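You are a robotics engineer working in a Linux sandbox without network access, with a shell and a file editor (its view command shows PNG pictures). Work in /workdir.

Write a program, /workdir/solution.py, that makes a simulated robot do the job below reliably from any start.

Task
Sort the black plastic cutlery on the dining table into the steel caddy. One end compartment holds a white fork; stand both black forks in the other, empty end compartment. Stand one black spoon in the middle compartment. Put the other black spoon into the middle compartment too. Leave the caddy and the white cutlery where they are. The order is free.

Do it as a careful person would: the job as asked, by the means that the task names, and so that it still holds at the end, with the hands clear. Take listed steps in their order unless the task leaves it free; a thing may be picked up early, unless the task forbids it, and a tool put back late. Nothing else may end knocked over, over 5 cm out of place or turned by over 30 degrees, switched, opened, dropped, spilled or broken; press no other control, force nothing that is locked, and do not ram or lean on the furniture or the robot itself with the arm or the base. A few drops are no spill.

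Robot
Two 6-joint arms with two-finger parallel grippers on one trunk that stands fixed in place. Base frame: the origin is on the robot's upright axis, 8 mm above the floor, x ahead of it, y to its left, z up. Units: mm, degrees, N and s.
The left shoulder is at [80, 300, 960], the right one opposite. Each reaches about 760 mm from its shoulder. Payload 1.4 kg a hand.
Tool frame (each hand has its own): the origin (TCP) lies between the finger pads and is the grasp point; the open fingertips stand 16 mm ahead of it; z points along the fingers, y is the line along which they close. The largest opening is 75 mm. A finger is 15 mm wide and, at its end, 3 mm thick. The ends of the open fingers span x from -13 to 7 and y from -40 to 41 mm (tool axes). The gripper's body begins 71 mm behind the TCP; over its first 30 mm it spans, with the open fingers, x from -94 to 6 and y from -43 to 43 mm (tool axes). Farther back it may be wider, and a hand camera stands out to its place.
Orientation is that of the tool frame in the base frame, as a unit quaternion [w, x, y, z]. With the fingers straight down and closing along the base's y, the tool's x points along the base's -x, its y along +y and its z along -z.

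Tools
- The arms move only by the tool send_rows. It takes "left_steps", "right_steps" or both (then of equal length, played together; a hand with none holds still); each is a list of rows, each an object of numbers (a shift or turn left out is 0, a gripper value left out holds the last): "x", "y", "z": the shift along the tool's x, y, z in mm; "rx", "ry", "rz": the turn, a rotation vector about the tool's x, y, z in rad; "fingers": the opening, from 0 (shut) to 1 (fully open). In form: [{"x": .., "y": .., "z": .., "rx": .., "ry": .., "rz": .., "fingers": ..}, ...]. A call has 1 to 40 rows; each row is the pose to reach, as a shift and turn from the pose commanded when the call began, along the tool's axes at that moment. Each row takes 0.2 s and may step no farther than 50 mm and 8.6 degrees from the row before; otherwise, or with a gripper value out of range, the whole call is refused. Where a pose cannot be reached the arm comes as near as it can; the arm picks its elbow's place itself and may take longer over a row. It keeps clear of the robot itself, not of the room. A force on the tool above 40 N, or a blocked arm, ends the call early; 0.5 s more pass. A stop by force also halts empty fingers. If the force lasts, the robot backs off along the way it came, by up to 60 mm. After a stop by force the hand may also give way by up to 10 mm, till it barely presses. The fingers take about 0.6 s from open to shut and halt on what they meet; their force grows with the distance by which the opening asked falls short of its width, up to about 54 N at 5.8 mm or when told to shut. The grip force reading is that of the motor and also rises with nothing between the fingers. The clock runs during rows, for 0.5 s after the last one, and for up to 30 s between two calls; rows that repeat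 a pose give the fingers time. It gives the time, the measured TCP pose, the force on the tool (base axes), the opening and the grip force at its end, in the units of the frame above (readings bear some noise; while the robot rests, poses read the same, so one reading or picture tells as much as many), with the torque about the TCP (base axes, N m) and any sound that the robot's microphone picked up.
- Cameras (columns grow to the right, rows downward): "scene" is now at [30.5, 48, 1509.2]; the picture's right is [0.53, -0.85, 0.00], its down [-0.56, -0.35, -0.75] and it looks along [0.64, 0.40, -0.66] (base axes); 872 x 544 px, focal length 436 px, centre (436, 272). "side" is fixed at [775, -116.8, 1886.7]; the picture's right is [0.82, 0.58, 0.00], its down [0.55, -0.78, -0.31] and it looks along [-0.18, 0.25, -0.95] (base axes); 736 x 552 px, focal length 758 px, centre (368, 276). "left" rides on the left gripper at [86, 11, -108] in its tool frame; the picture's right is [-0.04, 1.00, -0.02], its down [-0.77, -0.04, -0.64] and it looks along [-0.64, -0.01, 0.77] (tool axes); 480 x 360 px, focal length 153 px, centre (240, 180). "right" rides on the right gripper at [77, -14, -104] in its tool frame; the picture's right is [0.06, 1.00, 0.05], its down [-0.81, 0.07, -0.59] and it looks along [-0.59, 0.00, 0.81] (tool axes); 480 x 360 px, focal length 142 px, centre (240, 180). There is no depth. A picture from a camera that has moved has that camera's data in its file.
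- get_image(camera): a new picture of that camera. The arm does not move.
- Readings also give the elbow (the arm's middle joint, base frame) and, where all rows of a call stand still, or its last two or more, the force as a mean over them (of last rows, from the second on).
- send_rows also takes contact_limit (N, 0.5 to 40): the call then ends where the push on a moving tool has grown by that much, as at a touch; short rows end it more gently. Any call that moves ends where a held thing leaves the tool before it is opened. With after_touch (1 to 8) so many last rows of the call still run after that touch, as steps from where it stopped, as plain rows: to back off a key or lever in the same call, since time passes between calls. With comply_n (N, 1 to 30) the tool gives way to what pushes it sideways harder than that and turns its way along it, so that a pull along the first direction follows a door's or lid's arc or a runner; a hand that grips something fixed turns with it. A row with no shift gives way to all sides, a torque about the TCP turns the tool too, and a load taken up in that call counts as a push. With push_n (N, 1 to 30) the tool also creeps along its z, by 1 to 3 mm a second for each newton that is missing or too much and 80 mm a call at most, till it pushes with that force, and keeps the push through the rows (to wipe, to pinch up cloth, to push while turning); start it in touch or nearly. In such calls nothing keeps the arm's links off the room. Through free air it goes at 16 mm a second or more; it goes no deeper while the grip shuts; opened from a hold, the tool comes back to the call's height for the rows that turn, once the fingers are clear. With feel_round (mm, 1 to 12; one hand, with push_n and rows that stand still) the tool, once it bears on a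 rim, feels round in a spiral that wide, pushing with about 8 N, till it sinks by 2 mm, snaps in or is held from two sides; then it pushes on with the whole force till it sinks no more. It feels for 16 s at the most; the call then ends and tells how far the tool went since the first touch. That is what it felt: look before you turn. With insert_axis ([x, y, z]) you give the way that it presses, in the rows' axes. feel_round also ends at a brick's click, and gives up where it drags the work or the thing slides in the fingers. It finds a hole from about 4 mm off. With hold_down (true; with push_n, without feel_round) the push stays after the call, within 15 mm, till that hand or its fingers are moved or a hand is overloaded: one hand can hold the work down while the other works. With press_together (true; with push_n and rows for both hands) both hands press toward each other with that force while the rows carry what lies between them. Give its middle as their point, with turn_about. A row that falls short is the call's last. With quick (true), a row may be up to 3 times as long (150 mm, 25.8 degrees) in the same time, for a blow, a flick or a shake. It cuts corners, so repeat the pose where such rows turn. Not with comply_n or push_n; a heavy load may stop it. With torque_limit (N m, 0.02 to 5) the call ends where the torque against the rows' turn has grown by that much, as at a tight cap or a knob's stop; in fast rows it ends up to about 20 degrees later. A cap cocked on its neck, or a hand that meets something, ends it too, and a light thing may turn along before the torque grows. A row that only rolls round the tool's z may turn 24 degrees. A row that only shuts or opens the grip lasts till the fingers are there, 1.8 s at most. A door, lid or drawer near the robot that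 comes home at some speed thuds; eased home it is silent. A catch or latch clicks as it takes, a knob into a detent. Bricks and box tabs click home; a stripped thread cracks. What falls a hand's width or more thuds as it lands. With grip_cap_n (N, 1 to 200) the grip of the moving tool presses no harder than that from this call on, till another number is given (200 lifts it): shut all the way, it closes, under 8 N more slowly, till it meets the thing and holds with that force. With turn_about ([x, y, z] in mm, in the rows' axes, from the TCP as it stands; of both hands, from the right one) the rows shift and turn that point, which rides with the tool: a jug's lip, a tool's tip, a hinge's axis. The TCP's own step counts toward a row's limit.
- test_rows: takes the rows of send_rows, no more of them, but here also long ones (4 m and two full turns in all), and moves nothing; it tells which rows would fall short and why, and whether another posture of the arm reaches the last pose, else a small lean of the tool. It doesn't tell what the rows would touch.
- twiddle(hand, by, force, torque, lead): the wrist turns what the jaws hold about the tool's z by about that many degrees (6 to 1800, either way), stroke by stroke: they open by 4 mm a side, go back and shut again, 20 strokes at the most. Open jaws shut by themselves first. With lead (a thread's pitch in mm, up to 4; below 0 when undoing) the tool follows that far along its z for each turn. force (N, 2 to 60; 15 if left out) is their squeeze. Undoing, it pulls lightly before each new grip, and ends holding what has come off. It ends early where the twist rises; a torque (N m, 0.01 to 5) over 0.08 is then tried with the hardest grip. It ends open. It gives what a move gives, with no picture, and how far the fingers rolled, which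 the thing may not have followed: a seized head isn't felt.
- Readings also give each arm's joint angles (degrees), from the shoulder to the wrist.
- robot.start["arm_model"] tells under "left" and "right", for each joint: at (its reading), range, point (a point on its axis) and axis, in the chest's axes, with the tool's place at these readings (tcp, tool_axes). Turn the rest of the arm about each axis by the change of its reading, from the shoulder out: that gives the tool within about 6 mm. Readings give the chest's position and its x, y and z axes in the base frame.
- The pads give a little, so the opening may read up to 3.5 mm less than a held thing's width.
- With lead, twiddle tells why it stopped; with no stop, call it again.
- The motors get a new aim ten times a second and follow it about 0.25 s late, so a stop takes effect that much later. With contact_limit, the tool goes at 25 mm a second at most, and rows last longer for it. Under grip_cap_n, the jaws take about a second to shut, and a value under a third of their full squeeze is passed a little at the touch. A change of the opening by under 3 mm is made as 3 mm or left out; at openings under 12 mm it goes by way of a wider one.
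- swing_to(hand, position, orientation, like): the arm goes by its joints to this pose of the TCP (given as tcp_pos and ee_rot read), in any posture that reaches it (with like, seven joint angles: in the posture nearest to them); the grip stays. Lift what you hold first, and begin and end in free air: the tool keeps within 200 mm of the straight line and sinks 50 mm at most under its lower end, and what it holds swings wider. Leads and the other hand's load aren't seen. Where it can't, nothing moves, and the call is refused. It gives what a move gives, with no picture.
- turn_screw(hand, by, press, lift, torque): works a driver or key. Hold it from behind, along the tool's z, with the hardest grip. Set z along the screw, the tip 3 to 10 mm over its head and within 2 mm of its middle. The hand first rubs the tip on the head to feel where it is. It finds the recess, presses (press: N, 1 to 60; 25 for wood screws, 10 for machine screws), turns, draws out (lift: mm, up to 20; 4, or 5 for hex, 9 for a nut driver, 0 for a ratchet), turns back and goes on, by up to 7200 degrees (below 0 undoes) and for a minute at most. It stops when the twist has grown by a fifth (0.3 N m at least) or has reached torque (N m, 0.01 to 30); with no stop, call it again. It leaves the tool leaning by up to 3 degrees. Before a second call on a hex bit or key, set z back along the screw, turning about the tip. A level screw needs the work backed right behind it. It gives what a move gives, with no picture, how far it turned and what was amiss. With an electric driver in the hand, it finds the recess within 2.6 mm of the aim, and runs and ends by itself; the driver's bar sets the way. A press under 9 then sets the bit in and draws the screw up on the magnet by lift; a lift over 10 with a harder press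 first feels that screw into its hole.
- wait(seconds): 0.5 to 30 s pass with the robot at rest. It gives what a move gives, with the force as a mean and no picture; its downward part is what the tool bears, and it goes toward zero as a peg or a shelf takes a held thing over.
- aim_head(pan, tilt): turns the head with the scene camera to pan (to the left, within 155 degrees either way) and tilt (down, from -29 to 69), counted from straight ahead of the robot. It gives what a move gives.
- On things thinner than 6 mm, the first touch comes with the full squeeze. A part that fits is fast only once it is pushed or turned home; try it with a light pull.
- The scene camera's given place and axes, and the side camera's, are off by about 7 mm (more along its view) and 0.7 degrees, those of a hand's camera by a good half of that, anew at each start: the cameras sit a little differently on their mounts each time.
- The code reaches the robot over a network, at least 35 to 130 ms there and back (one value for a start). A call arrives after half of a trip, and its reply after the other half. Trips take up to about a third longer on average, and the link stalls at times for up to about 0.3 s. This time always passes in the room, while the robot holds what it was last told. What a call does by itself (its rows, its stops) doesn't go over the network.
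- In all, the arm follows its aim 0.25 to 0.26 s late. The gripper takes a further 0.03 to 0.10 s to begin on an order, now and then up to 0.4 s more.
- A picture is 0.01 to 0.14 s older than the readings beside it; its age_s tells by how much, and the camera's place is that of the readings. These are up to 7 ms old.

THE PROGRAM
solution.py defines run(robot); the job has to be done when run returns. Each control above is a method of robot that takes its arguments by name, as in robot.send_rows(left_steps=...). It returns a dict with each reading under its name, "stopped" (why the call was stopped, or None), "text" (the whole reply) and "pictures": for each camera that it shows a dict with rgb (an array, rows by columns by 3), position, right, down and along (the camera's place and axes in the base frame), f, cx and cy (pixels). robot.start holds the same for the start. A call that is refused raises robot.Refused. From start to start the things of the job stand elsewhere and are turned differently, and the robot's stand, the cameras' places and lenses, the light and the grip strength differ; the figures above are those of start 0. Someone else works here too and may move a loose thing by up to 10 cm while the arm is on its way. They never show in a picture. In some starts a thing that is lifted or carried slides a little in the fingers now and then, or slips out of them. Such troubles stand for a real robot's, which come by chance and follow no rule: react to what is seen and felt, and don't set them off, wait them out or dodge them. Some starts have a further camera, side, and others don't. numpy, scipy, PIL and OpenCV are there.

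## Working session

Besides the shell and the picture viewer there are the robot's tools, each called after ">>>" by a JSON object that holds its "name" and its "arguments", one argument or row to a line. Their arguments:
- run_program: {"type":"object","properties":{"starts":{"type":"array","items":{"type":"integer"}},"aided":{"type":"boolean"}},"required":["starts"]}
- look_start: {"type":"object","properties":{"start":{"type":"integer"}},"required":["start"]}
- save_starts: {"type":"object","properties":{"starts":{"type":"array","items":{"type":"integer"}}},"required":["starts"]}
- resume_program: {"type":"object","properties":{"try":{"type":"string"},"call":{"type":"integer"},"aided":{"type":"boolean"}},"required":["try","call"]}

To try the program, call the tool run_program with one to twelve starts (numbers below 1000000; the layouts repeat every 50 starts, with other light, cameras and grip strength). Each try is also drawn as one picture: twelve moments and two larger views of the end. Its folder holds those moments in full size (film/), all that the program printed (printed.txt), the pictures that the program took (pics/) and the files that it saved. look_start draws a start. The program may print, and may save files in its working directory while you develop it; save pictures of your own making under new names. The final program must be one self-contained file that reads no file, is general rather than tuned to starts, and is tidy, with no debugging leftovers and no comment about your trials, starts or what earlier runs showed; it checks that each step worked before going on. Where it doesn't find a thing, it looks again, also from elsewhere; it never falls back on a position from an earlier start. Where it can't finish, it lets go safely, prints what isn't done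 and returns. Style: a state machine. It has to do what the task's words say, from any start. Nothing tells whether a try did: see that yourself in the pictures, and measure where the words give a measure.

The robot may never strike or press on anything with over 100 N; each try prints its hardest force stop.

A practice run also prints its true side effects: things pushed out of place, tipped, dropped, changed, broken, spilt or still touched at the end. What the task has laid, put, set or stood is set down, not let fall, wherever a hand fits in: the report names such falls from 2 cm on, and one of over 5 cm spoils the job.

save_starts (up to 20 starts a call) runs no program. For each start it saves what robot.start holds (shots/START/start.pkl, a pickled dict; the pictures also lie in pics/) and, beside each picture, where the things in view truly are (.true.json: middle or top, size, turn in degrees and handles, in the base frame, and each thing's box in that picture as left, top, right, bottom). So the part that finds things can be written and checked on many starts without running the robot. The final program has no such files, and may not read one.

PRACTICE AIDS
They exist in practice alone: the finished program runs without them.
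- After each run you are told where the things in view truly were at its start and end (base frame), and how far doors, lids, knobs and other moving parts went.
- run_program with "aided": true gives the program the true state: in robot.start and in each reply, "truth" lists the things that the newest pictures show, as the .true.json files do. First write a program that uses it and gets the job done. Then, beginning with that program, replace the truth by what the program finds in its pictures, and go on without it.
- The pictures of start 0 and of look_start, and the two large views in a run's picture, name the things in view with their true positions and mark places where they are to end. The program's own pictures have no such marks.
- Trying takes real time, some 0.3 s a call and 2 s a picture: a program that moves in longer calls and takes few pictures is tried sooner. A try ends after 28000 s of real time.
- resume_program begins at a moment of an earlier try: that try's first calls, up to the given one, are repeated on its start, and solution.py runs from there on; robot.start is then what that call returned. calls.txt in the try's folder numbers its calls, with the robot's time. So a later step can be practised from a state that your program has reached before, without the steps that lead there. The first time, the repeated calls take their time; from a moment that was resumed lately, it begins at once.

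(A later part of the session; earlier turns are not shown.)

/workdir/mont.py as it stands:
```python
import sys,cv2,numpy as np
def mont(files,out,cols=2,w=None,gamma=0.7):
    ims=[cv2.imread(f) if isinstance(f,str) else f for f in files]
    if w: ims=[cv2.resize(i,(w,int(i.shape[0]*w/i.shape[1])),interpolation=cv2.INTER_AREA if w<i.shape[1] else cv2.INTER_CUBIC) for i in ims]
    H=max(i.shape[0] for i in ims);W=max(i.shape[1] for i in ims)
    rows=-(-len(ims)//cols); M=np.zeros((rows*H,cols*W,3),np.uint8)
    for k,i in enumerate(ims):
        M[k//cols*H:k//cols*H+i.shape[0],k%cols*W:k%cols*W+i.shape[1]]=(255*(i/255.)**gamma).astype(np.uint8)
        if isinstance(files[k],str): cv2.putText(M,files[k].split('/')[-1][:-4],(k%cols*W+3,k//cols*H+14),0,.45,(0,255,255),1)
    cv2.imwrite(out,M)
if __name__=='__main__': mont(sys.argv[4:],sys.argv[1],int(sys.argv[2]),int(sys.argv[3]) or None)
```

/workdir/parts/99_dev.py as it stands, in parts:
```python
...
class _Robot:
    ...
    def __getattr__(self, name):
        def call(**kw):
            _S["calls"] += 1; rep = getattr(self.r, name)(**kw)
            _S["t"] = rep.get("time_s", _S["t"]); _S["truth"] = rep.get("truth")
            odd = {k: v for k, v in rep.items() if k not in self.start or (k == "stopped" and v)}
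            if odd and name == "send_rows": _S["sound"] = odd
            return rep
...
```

```bash
cd /workdir && cat runs/009_start6/printed.txt | head; sed -e 's/  */ /g' runs/009_start6/log.txt | cut -c1-200 | head -120
```

```text
== raise_arms t=0
 1 l n23 tool [347.6 300.2 758. ] lag [ 5.2 0.1 -6.1] 1.1 w 74.9 {"left joints allow a turn about the tool's z of": [100.0, -100.0]}
 2 r n23 tool [ 347.4 -298.9 760.2] lag [ 5. 1. -3.9] 1.0 w 74.9 {"right joints allow a turn about the tool's z of": [100.0, -100.0]}
== survey t=10.7
 3 scene caddy: ok n76 0.96 sur 2 [547.7 -35.5 169.8] z 751.7 s 0.973 ERR [ 74.7 143.5 77.1] -74.2 0.0
 3 scene fork0: ok n74 0.92 sur 0 [275.3 7.4 86.3] z 751.6 s 0.974 ERR [-5.7 0.4 23.5] -0.7 0.0
 3 scene spoon0: ok n78 0.99 sur 0 [363.3 140.9 95.8] z 751.8 s 0.973 ERR [-7.7 -7.1 23.7] -0.2 0.0
 3 scene spoon1: ok n78 1.00 sur 0 [471.9 129.6 61.8] z 752.2 s 0.971 ERR [-11.1 -7.4 24.1] -0.2 0.0
 3 scene fork1: ok n74 0.96 sur 0 [ 458. -176.6 -117. ] z 752.3 s 0.970 ERR [-15. 2.4 24.1] -1.0 0.0
 table 752.3 0.97 caddy [547.3 -34.9 349.7] [('fork', array([275.2, 8.5, 86.2])), ('spoon', array([363.3, 141.4, 95.7])), ('spoon', array([471.5, 129.7, 61.8])), ('fork', array([ 458. , -176.6, -117. 
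== choose t=10.7
 cost 5.2 left spoon [363.3 141.4 95.7] pad [45.6 0. 8.5] z [-25.9 0. -96.6] x -1 spot None q [ -5.5 26.8 130.8 19.4 14.7 -101.6] cpu 1.5
== calibrate t=10.7
 4 l n21 tool [521.1 78.2 221.8] lag [1. 1.2 6.4] 1.0 w 74.9 {"left joints allow a turn about the tool's z of": [110.0, -120.0]}
 5 left fingers: ok n50 0.94 sur 3 [-1.2 -3.4 -4.7 0. -0.1 0. ]
 5 left caddy: ok n72 0.93 sur 3 [565.1 -36.6 349.7] z 735.1 s 0.996 ERR [ 2.1 -4.6 5.8] -0.3 0.0
 5 left fork0: out of sight
 5 left spoon0: out of sight
 5 left spoon1: out of sight
 5 left fork1: ok n53 0.83 sur 0 [ 473.3 -182.5 -117.1] z 734.6 s 0.996 ERR [ 0.3 -3.5 6.5] -1.1 0.0
 6 l n5 tool [460.3 -65.9 244.3] lag [-2. 0.3 5. ] 0.6 w 74.9 {"left joints allow a turn about the tool's z of": [110.0, -130.0]}
 7 left fingers: ok n50 0.82 sur 0 [-1.1 -3.5 -4.6 0. -0.1 0. ]
 7 left caddy: ok n64 0.92 sur 2 [561.8 -36. 349.4] z 739.0 s 0.986 ERR [-1.2 -4. 9.1] -0.6 0.0
 7 left fork0: out of sight
 7 left spoon0: out of sight
 7 left spoon1: out of sight
 7 left fork1: ok n72 0.81 sur 1 [ 470.5 -181. -117.1] z 739.7 s 0.984 ERR [-2.5 -2. 11.6] -1.1 0.0
== choose t=23.3
 cost 5.1 left spoon [373.9 142.2 95.8] pad [46.2 0. 8.5] z [-25.9 0. -96.6] x -1 spot None q [ -3.8 32.3 128.2 19.1 15.9 -102.5] cpu 2.3
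== approach t=23.3
 8 l n22 tool [368.3 189. 124. ] lag [-1.1 0.7 -2.7] 1.0 w 64.0 {"left joints allow a turn about the tool's z of": [230.0, -10.0]}
 9 left fingers: ok n50 0.98 sur 0 [-1.2 -3.3 -4.6 0.1 -0.1 0. ]
 9 left spoon0: ok n78 0.86 sur 1 [374.1 142.2 96.1] z 738.0 s 0.985 ERR [ 3.1 -5.8 9.9] 0.1 0.0
 10 l n2 tool [371.8 189. 66.3] lag [2.7 0.7 4.3] 0.5 w 51.1 {"left joints allow a turn about the tool's z of": [230.0, -10.0]}
 11 left fingers: ok n50 0.98 sur 0 [-1.3 -3.3 -4.6 0. -0. 0. ]
 11 left spoon0: ok n78 0.65 sur 1 [374.6 143.1 96.4] z 735.1 s 0.988 ERR [ 3.6 -4.9 7. ] 0.4 0.0
== grasp t=32.9
 12 l n2 tool [368.5 188.9 32.9] lag [2.9 1.2 2.2] 0.9 w 51.1 {"left joints allow a turn about the tool's z of": [230.0, -10.0]}
 13 left fingers: ok n50 0.96 sur 0 [-1.3 -3.4 -4.6 0. -0. 0. ]
 13 left spoon0: ok n75 0.68 sur 1 [374.6 143.3 96.2] z 733.2 s 0.991 ERR [ 3.6 -4.7 5.2] 0.2 0.0
 14 l n1 tool [365.7 189.1 28.5] lag [-0.9 0.9 0.1] 0.5 w 51.1 {"left joints allow a turn about the tool's z of": [230.0, -10.0]}
 15 l n1 tool [370.7 189. 26.6] lag [0.4 0.5 1.7] 0.4 w 51.1 {"left joints allow a turn about the tool's z of": [230.0, -10.0]}
 16 l n1 tool [368.6 189. 22.8] lag [-0.5 0.1 1.5] 0.2 w 51.1 {"left joints allow a turn about the tool's z of": [230.0, -10.0]}
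 17 l n1 tool [369.6 189.1 19.5] lag [-0.4 -0.1 1.6] 0.4 w 51.1 {"left joints allow a turn about the tool's z of": [230.0, -10.0]}
 18 l n1 tool [371.1 188.9 17.4] lag [ 1.2 -0.5 2.9] 0.4 w 51.1 {"left joints allow a turn about the tool's z of": [230.0, -10.0]}
 19 l n1 tool [371.6 188.7 16.3] lag [ 3.3 -1.1 5.3] 0.7 w 51.1 {"left joints allow a turn about the tool's z of": [230.0, -10.0]}
 20 l n1 tool [371.4 188.6 16. ] lag [ 5.3 -1.8 8.5] 1.1 w 51.1 {"left joints allow a turn about the tool's z of": [230.0, -10.0]}
 21 l n2 tool [368.3 188.7 16.5] lag [ 2.2 -1.9 8.4] 0.9 w 32.9 {'left_mean force': [-2.51, 0.55, 6.84], 'right_mean force': [0.43, -1.68, 0.98], "left joints allow a turn about the tool's z of": [230
== lift t=41.8
 22 l n3 tool [364.3 189.4 29.6] lag [-2.8 -1.8 -3.3] 1.0 w 32.9 tip [-202.4 69.2 14.6] {"left joints allow a turn about the tool's z of": [230.0, -10.0]}
 23 l n3 tool [366.6 190.2 70. ] lag [-1.9 -1.9 -2.7] 1.1 w 32.9 tip [-200.1 70.5 54.7] {"left joints allow a turn about the tool's z of": [230.0, -10.0]}
 24 left held: ok n54 0.80 sur 1 [-0.6 -0.1 0.7 0.2 2. -1.2] ERR [ 4.3 -2.5 5.3] -1.3 1.7
== carry t=44.4
 25 l n21 tool [531.7 76. 218.2] lag [-3.3 1.6 0.9] 0.7 w 32.5 tip [-91.4 118.5 102.6] {"left joints allow a turn about the tool's z of": [110.0, -120.0]}
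 26 left caddy: ok n46 0.98 sur 0 [563.6 -37.5 349.5] z 732.6 s 0.992 ERR [ 0.6 -5.5 3.1] -0.5 0.0
 26 left fork0: out of sight
 26 left spoon1: out of sight
 26 left fork1: ok n50 0.76 sur 0 [ 472.7 -183. -117.1] z 732.6 s 0.992 ERR [-0.3 -4. 4.5] -1.1 0.0
 26 left held: ok n22 0.82 sur 9 [-0.2 -0.1 1.1 0.7 3.4 -4. ] ERR [ 1. -3.6 3.6] -1.3 -3.6
 27 l n8 tool [563.1 -43.3 288.8] lag [-0.4 2.5 0.9] 0.7 w 32.5 tip [ -0.3 0.5 165.9] {"left joints allow a turn about the tool's z of": [80.0, -150.0]}
 cost 6.3 side -1.0 q [-22.9 45.3 55.4 26. 49.9 30.9] [-22.9 53. 76.6 -3. 49.9 30.9]
== aim t=52.6
 28 scene caddy: ok n71 0.97 sur 0 [563.8 -37.2 349.6] z 733.0 s 0.992 ERR [ 0.8 -5.2 3.5] -0.4 0.0
 29 left held: ok n55 0.84 sur 0 [-0.9 -0.1 2.2 0.5 2.3 -4.1] ERR [ 0.6 -5.3 6.8] 1.0 -1.6
 28 scene held: out of sight
 30 l n1 tool [563.8 -45.7 291.9] lag [0.1 1.3 4.9] 0.9 w 32.5 tip [ 3.1 -4.5 169. ] {"left joints allow a turn about the tool's z of": [80.0, -150.0]}
 31 l n3 tool [562. -44.5 251.4] lag [1. 1.5 5.2] 0.5 w 32.5 tip [ -1. -1.9 128.6] {"left joints allow a turn about the tool's z of": [80.0, -150.0]}
 cost 6.7 side -1.0 q [-23. 46. 53.2 28.9 49.5 32.1] [-23. 53. 75.7 -0.5 49.5 32. ]
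== lower t=55.5
 32 l n5 tool [561.1 -44. 219.8] lag [0.6 2. 6.4] 0.4 w 32.5 tip [-1. -2.9 97. ] {"left joints allow a turn about the tool's z of": [80.0, -150.0]}
 33 l n4 tool [562.6 -45.9 190.5] lag [1.5 0.7 8.2] 0.7 w 32.5 tip [ 1.2 -4.6 67.7] {"left joints allow a turn about the tool's z of": [80.0, -150.0]}
 34 l n4 tool [561.2 -45.1 160.2] lag [1.1 0.1 8.8] 0.6 w 32.5 tip [-1.4 -3.8 37.3] {"left joints allow a turn about the tool's z of": [80.0, -150.0]}
 35 l n3 tool [561.9 -45.3 136.6] lag [ 0.8 -0.7 7.7] 0.7 w 32.5 tip [-0.1 -3.7 13.8] {"left joints allow a turn about the tool's z of": [80.0, -150.0]}
 36 l n1 tool [562.7 -44.4 135.9] lag [-0. -0.7 6. ] 0.9 w 32.5 tip [ 0.4 -2.9 13. ] {"left joints allow a turn about the tool's z of": [80.0, -150.0]}
== release t=62.2
 37 l n2 tool [562.7 -44.3 136. ] lag [ 0.1 -0.6 6.1] 0.8 w 42.7 tip [ 0.6 -2.6 13.1] {'left_mean force': [-2.4, 0.68, 0.87], 'right_mean force': [0.76, -1.48, 0.97], "left joints allow a turn about t
 38 l n6 tool [558.3 -12.7 150.4] lag [ 0.3 -0.9 -7.8] 0.5 w 42.7 {"left joints allow a turn about the tool's z of": [80.0, -150.0]}
== retire t=65.3
 39 l n3 tool [557.3 -11.2 169.4] lag [ -2.2 0.4 -13.5] 1.3 w 42.7 {"left joints allow a turn about the tool's z of": [80.0, -150.0]}
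 40 l n3 tool [559.4 -11.2 210. ] lag [ -2.2 0.1 -12.9] 1.3 w 42.7 {"left joints allow a turn about the tool's z of": [80.0, -150.0]}
 41 l n24 tool [333.2 296.2 801. ] lag [ 2.8 -2.2 -3.9] 0.8 w 42.7 {"left joints allow a turn about the tool's z of": [100.0, -100.0]}
== survey t=73.4
 42 scene caddy: ok n76 0.97 sur 0 [563.8 -37. 349.6] z 733.3 s 0.992 ERR [ 1.8 -4. -9.2] 64.6 -54.0
 42 scene fork0: ok n74 0.92 sur 0 [285.3 6.8 86.3] z 733.3 s 0.992 ERR [ 4.3 -0.2 5.3] -0.7 0.0
 42 scene spoon0: ok n78 1.00 sur 0 [486.1 130.9 61.7] z 733.3 s 0.992 ERR [ 3.1 -6.1 5.3] -0.3 0.0
 42 scene fork1: ok n74 0.97 sur 0 [ 472.7 -182. -117. ] z 733.3 s 0.991 ERR [-0.3 -3. 5.2] -1.0 0.0
 table 733.3 0.991 caddy [563.6 -37.3 349.5] [('fork', array([285.1, 6.9, 86.2])), ('spoon', array([486. , 130.9, 61.7])), ('fork', array([ 472.7, -182. , -117. ]))] [('f', 0.94, True), ('s', 0.87, Tr
== choose t=73.4
 cost 6.3 left spoon [486. 130.9 61.7] pad [46.6 0. 8.5] z [-34.2 0. -94. ] x -1 spot None q [ -3.5 71.9 51.7 67. 19.5 -66.6] cpu 1.1
== approach t=73.4
 43 l n26 tool [511.6 174.5 131.5] lag [3.1 1.8 4.7] 1.0 w 63.7 {"left joints allow a turn about the tool's z of": [190.0, -50.0]}
 44 left fingers: ok n50 1.00 sur 0 [-1.1 -3.4 -4.6 0. -0.1 0.1]
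 44 left spoon0: ok n78 0.69 sur 2 [486.9 129.4 61.5] z 732.4 s 0.992 ERR [ 3.9 -7.6 4.4] -0.5 0.0
 45 l n3 tool [509.6 173.3 65.2] lag [0.2 1.6 3.6] 0.6 w 50.8 {"left joints allow a turn about the tool's z of": [50.0, -50.0]}
 46 left fingers: ok n50 1.00 sur 0 [-1.2 -3.3 -4.5 0. -0.1 0.1]
 46 left spoon0: ok n78 0.64 sur 1 [486.6 129.5 61.3] z 732.4 s 0.992 ERR [ 3.6 -7.5 4.4] -0.7 0.0
== grasp t=85.8
 47 l n2 tool [509.2 170.9 35. ] lag [1. 2. 3.7] 0.4 w 50.8 {"left joints allow a turn about the tool's z of": [50.0, -50.0]}
 48 left fingers: ok n50 0.92 sur 0 [-1.2 -3.4 -4.5 0. -0. 0.1]
 48 left spoon0: ok n78 0.63 sur 0 [486.9 129.4 61.4] z 732.3 s 0.991 ERR [ 3.9 -7.6 4.3] -0.6 0.0
 49 l n1 tool [509.4 170.5 32. ] lag [1. 1.4 4.7] 0.4 w 50.8 {"left joints allow a turn about the tool's z of": [50.0, -50.0]}
 50 l n1 tool [510.6 171. 29.4] lag [2.1 1.5 5.5] 0.5 w 50.8 {"left joints allow a turn about the tool's z of": [50.0, -50.0]}
 51 l n1 tool [508.8 171.1 23.8] lag [1.5 1.6 3.4] 0.4 w 50.8 {"left joints allow a turn about the tool's z of": [90.0, -50.0]}
 52 l n1 tool [508.9 170.9 19. ] lag [0.9 1.4 2. ] 0.5 w 50.8 {"left joints allow a turn about the tool's z of": [90.0, -50.0]}
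 53 l n1 tool [508.8 171.3 18.3] lag [0.3 1.6 4.9] 0.6 w 50.8 {"left joints allow a turn about the tool's z of": [50.0, -50.0]}
 54 l n1 tool [509.3 171.4 18. ] lag [0.1 1.9 8.1] 0.6 w 50.8 {"left joints allow a turn about the tool's z of": [50.0, -50.0]}
 55 l n1 tool [509.6 170.9 17.9] lag [ 0.3 1.9 11.5] 0.5 w 50.8 {"left joints allow a turn about the tool's z of": [50.0, -50.0]}
 56 l n2 tool [509.8 170.2 17.4] lag [ 0.8 1.4 11.6] 0.3 w 32.5 {'left_mean force': [-5.83, 0.84, 3.81], 'right_mean force': [0.6, -1.4, 0.87], "left joints allow a turn about the tool's z of": [50.0,
== lift t=94.9
 57 l n3 tool [504.2 171. 19.7] lag [ -6. 1.5 -10.8] 1.4 w 32.5 tip [-135.4 77.3 6.6] {"left joints allow a turn about the tool's z of": [50.0, -50.0]}
 58 l n3 tool [507.6 170.8 60.9] lag [-4.2 0.7 -9.7] 1.3 w 32.5 tip [-131.9 77.7 47.6] {"left joints allow a turn about the tool's z of": [30.0, -50.0]}
 59 left held: ok n57 0.88 sur 2 [-3.6 0.2 0.7 1.9 3. 0.1] ERR [ 5.4 -4.4 7. ] -0.8 1.9
== carry t=97.4
 60 l n17 tool [536.1 73.2 211.3] lag [ 0.4 -0.3 -5.7] 1.2 w 32.5 tip [-78.9 115.5 95. ] {"left joints allow a turn about the tool's z of": [110.0, -120.0]}
 61 left caddy: ok n51 0.92 sur 1 [563.9 -38.2 349.5] z 732.8 s 0.989 ERR [ 0.9 -6.2 3.1] -0.5 0.0
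 61 left fork0: out of sight
 61 left fork1: ok n50 0.78 sur 0 [ 473.2 -182.5 -117. ] z 732.8 s 0.989 ERR [ 0.2 -3.5 4.7] -1.0 0.0
 61 left held: ok n24 0.92 sur 1 [-3.8 0. 1.4 1.8 2.1 -0.3] ERR [ 3.5 -6.7 3.6] 0.5 -1.2
 62 l n11 tool [556.9 -2.4 284.3] lag [-3.4 -0.3 4.2] 0.3 w 32.5 tip [ -1.9 -3.2 169.5] {"left joints allow a turn about the tool's z of": [100.0, -130.0]}
 cost 10.5 side 1.0 q [-16.1 37.5 83.6 -13.4 60.6 10.6] [-16.2 54.1 92.1 -38.5 60.5 10.5]
```

View /workdir/runs/009_start6/film.png

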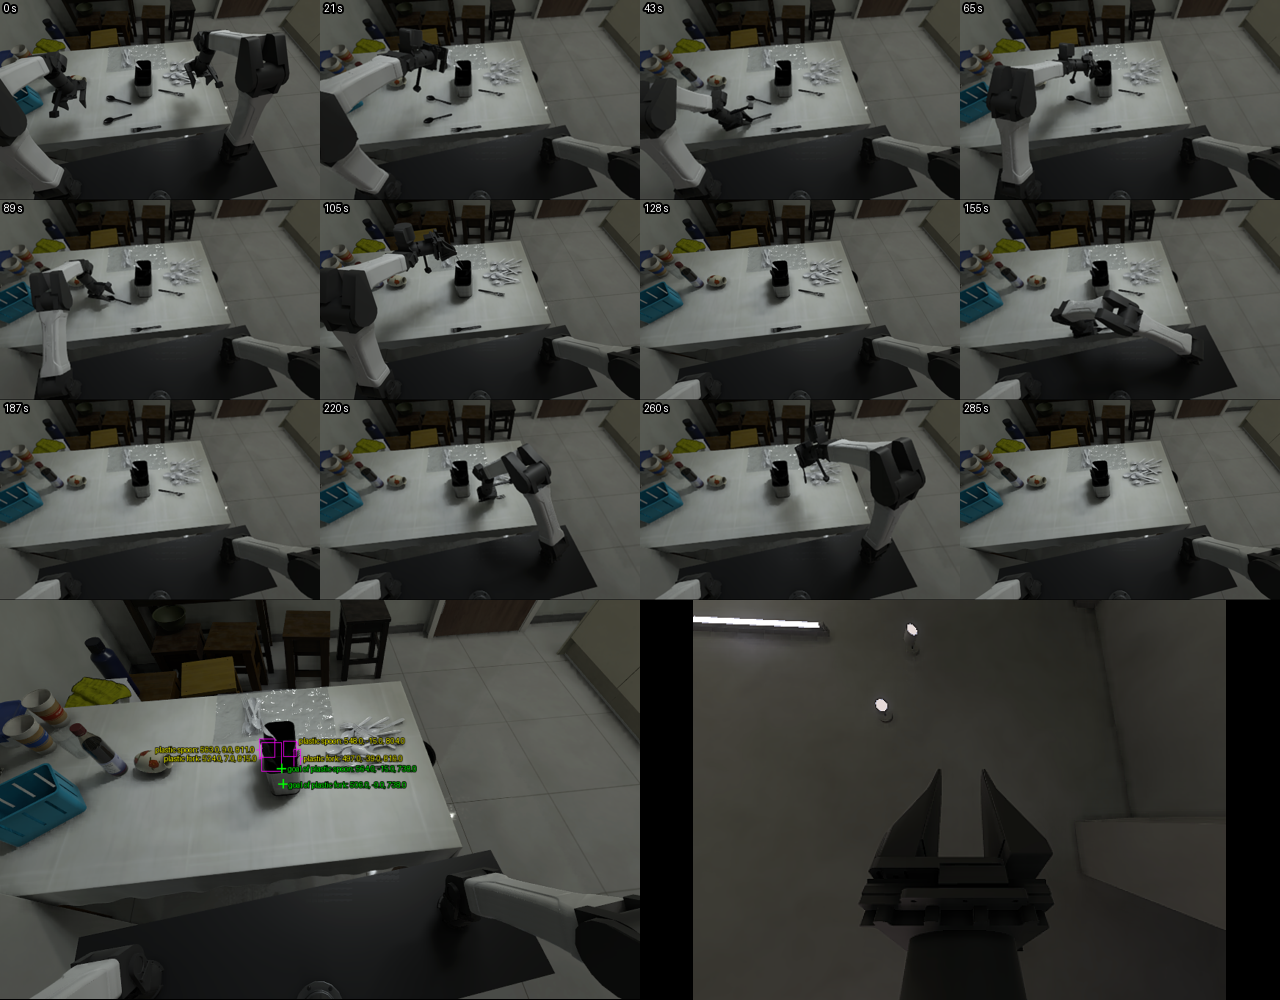

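```bash
cd /workdir && sed -i 's/odd = {k: v for k, v in rep.items() if k not in self.start or (k == "stopped" and v)}/odd = {k: v for k, v in rep.items() if (k not in self.start and "allow" not in k and "mean" not in k) or (k == "stopped" and v)}/' parts/99_dev.py
cat > lg.sh <<'EOF'
#!/bin/bash
# lg.sh run pattern : compact log lines
sed -E -e 's/  +/ /g' -e 's/\{.*(allow|mean).*//' -e 's/\[ /[/g' -e 's/array//g' /workdir/runs/$1*/log.txt | grep -E "${2:-.}" | cut -c1-${3:-170}
EOF
chmod +x lg.sh; bash lg.sh 009 'caddy:|side|== rel' 110 | tail -22
F=runs/009_start6/fit; python3 mont.py tmp/a.png 2 0 $F/011_left.jpg $F/046_left.jpg $F/026_left.jpg $F/029_left.jpg
```

```text
 61 left caddy: ok n51 0.92 sur 1 [563.9 -38.2 349.5] z 732.8 s 0.989 ERR [0.9 -6.2 3.1] -0.5 0.0
 cost 10.5 side 1.0 q [-16.1 37.5 83.6 -13.4 60.6 10.6] [-16.2 54.1 92.1 -38.5 60.5 10.5]
 63 scene caddy: ok n71 0.97 sur 0 [564. -38.1 349.5] z 733.0 s 0.989 ERR [1. -6.1 3.3] -0.5 0.0
 cost 10.7 side 1.0 q [-14.2 48.4 62.3 9.2 76.8 25.7] [-14.2 61.3 74.1 -15.5 76.8 25.6]
== release t=116.8
 79 scene caddy: FAIL n76 0.30 sur 0 [564. -38.1 349.5] z 733.0 s 0.989 ERR [16. -23.1 -10.7] 78.5 -54.0
 79 scene caddy: ok n75 0.89 sur 0 [565.4 -20.7 173.9] z 733.0 s 0.989 ERR [17.4 -5.7 -10.7] -97.1 -54.0
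 81 right caddy: ok n63 0.90 sur 7 [564.6 -20.3 353.6] z 733.1 s 0.988 ERR [0.6 -5.3 3.4] -0.4 0.0
 83 right caddy: ok n73 0.90 sur 2 [565. -19.3 353.6] z 733.5 s 0.988 ERR [1. -4.3 3.7] -0.4 0.0
 101 right caddy: ok n58 0.90 sur 7 [567.1 -18.9 354. ] z 732.7 s 0.985 ERR [3.1 -3.9 2.8] 0.0 0.0
 cost -0.0 side 1.0 q [34.8 15.6 103.6 -7.2 1.8 -0.7] [34.9 32.6 118.4 -39.1 2. -0.7]
 103 scene caddy: ok n49 0.94 sur 0 [567. -18.9 354. ] z 732.8 s 0.985 ERR [3. -3.9 2.9] 0.0 0.0
 cost 0.0 side 1.0 q [34.8 15.8 102.2 -4.7 1.9 -0.6] [34.9 32.1 117.6 -36.4 2. -0.6]
== release t=176.5
 118 scene caddy: ok n76 0.88 sur 0 [566.9 -18.8 354.1] z 732.9 s 0.985 ERR [18.9 -3.8 -11. ] 83.1 -54.0
 150 scene caddy: ok n76 0.87 sur 0 [567.7 -19.1 354.1] z 731.9 s 0.987 ERR [19.7 -4.1 -11.9] 83.1 -54.0
 169 right caddy: ok n60 0.92 sur 1 [568.1 -19. 354.1] z 730.9 s 0.987 ERR [4.1 -4. 1.1] 0.1 0.0
 cost 0.2 side -1.0 q [26.2 10.4 112. -12.2 -10.2 9.9] [26.4 30.3 126. -46. -10. 9.9]
 171 scene caddy: ok n64 0.84 sur 0 [568. -19. 354.1] z 730.9 s 0.987 ERR [4. -4. 1.1] 0.1 0.0
 cost 0.4 side -1.0 q [26.7 10.3 111.6 -11.1 -8.7 10.5] [26.9 30. 125.8 -44.9 -8.5 10.6]
== release t=274.3
 186 scene caddy: ok n76 0.88 sur 0 [568. -19. 354.2] z 731.0 s 0.987 ERR [20. -4. -12.8] 83.2 -54.0
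```

View /workdir/tmp/a.png

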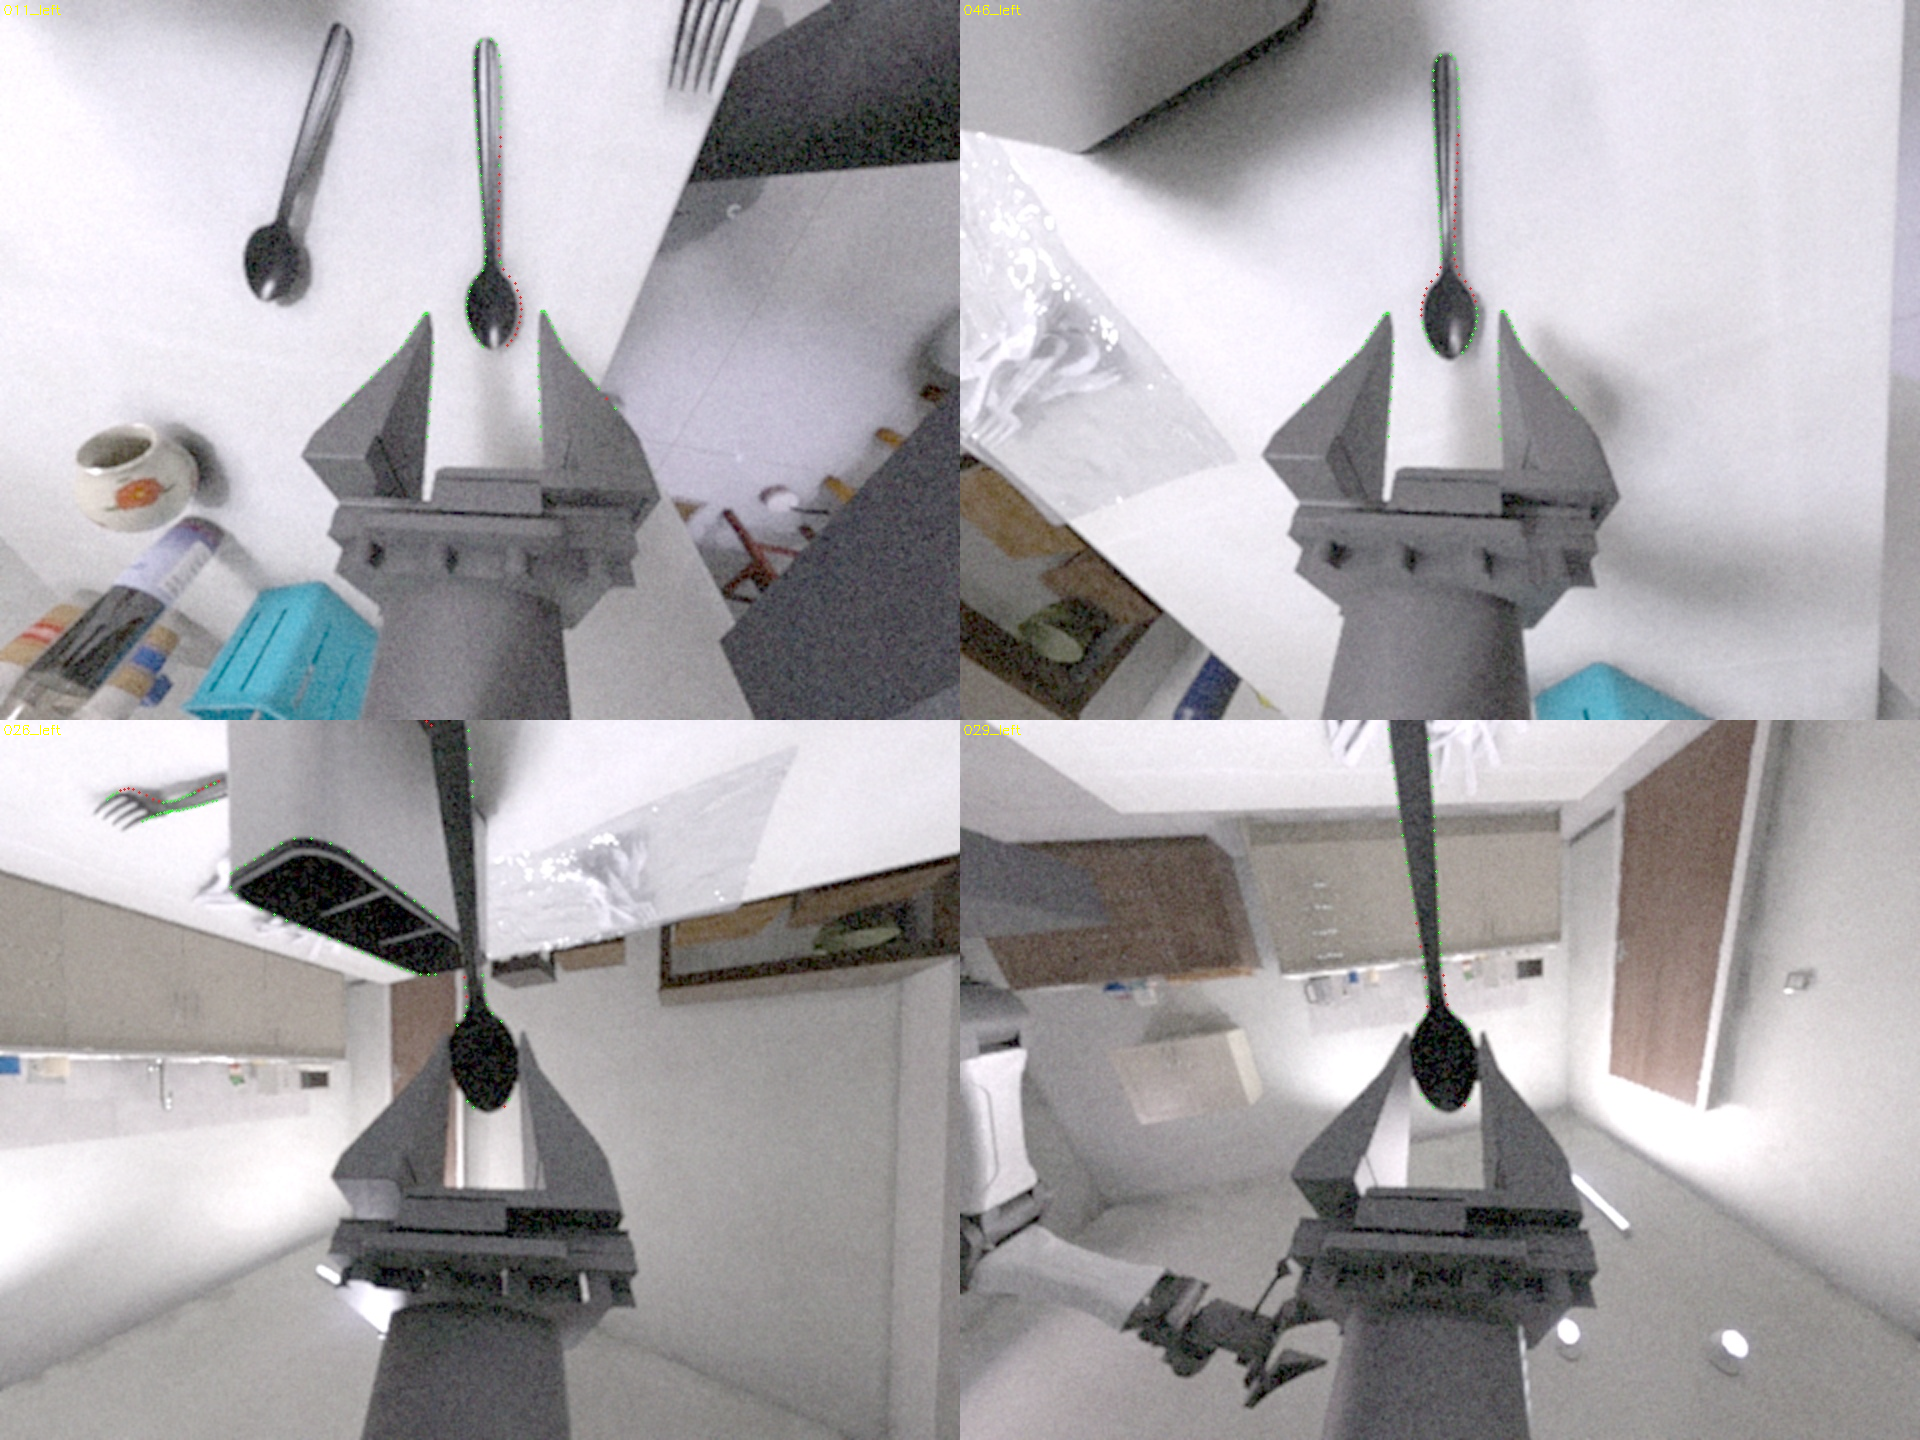

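```bash
cd /workdir && bash lg.sh 009 '^ (6[4-9]|7[0-8]) ' 130; bash lg.sh 009 '^ (10[4-9]|11[0-6]) ' 130
```

```text
 64 left held: ok n58 0.69 sur 1 [-4.1 0. 1.5 1.3 3.1 0.6] ERR [2.9 -4.2 4.4] -2.7 -1.9
 65 l n4 tool [566.2 -4.6 276.7] lag [-1.9 -0.9 3.5] 0.4 w 32.5 tip [3. -4.6 162.2] 
 66 l n2 tool [564.1 -1.5 248.9] lag [-0.2 -0.7 8.7] 0.7 w 32.5 tip [0.5 -2.6 134.6] 
 67 l n1 tool [563.1 -1.4 238.3] lag [-1.4 -0.4 3.9] 0.7 w 32.5 tip [-1.8 -2. 123.7] 
 68 l n1 tool [565. -1.9 243.4] lag [-1.1 -0.5 4. ] 0.6 w 32.5 tip [0.8 -2.7 129.1] 
 69 l n5 tool [564.6 -2.3 214.7] lag [1. -1. 7.7] 0.8 w 32.5 tip [1.3 -3.9 100.7] 
 70 l n5 tool [565.7 0.3 189.1] lag [4.3 1.1 15.4] 2.3 w 32.5 tip [4.1 -1.4 75.3] 
 71 l n5 tool [560.9 -0.3 144.7] lag [3. 2.3 8.3] 1.4 w 32.5 tip [-5.1 -1.1 30. ] 
 72 l n2 tool [562.6 -2.2 130. ] lag [1.9 2. 8.3] 1.0 w 32.5 tip [-2.4 -3.7 15.8] 
 73 l n1 tool [563. -2.4 129.8] lag [0.4 1.3 8.1] 1.2 w 32.5 tip [-0.5 -3.5 15.5] 
 74 l n2 tool [562.8 -2.4 129.8] lag [0.2 1.4 8.1] 1.1 w 42.7 tip [-1. -3.5 15.5] 
 75 l n5 tool [563.4 26.7 131.6] lag [-2.7 -4.6 -7.7] 0.5 w 42.7 
 76 l n3 tool [563.7 31.1 152.1] lag [-3.9 -0.4 -12. ] 1.3 w 42.7 
 77 l n3 tool [567.7 30.2 192. ] lag [-2.3 -1.5 -12. ] 1.4 w 42.7 
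 78 l n25 tool [334.3 294.3 801. ] lag [2.2 -3.4 -4.5] 0.9 w 42.7 
 104 right held: ok n46 0.76 sur 0 [-0.8 0.2 1. 2.3 -2.8 -0.1] ERR [7.4 0.1 1.6] 5.8 3.1
 105 r n1 tool [507.1 -0.5 287. ] lag [-2. -3.4 1. ] 0.4 w 23.4 tip [-55.8 -0.2 158.6] 
 106 r n2 tool [508.7 3.2 261.2] lag [0.1 -1.8 6. ] 0.7 w 23.4 tip [-53.9 4.7 132.8] 
 107 r n1 tool [507.6 2. 257. ] lag [-0.2 -0.6 7. ] 0.8 w 23.4 tip [-55.2 3.7 128.6] 
 108 r n5 tool [508. 1.7 222. ] lag [1.3 -0.7 5.4] 0.4 w 23.4 tip [-55.6 2.4 93.6] 
 109 r n4 tool [507. 1.9 194.8] lag [1.5 -0.4 6.1] 0.4 w 23.4 tip [-55.8 3.1 66.4] 
 110 r n4 tool [506.4 2.2 165.2] lag [1.2 0.2 6.2] 0.6 w 23.4 tip [-56.4 3.3 36.7] 
 111 r n3 tool [506.8 2.4 143.4] lag [0.8 1.3 6.3] 0.4 w 23.4 tip [-56.7 3.2 15. ] 
 112 r n1 tool [507.6 1.5 142.5] lag [0.2 2.1 5.7] 0.4 w 23.4 tip [-55.9 2.5 14.1] 
 113 r n2 tool [507.6 1.5 142.1] lag [0.2 2.2 5.3] 0.3 w 33.6 tip [-55.8 2.3 13.7] 
 114 r n6 tool [481.9 -16.6 163.1] lag [1. 1.8 -2.1] 0.3 w 33.6 
 115 r n3 tool [478.9 -19.3 182.5] lag [-3.4 -0.1 -7.4] 0.8 w 33.6 
 116 r n3 tool [482. -21. 221.] lag [-2.4 -0.4 -8.5] 0.8 w 33.6 
```

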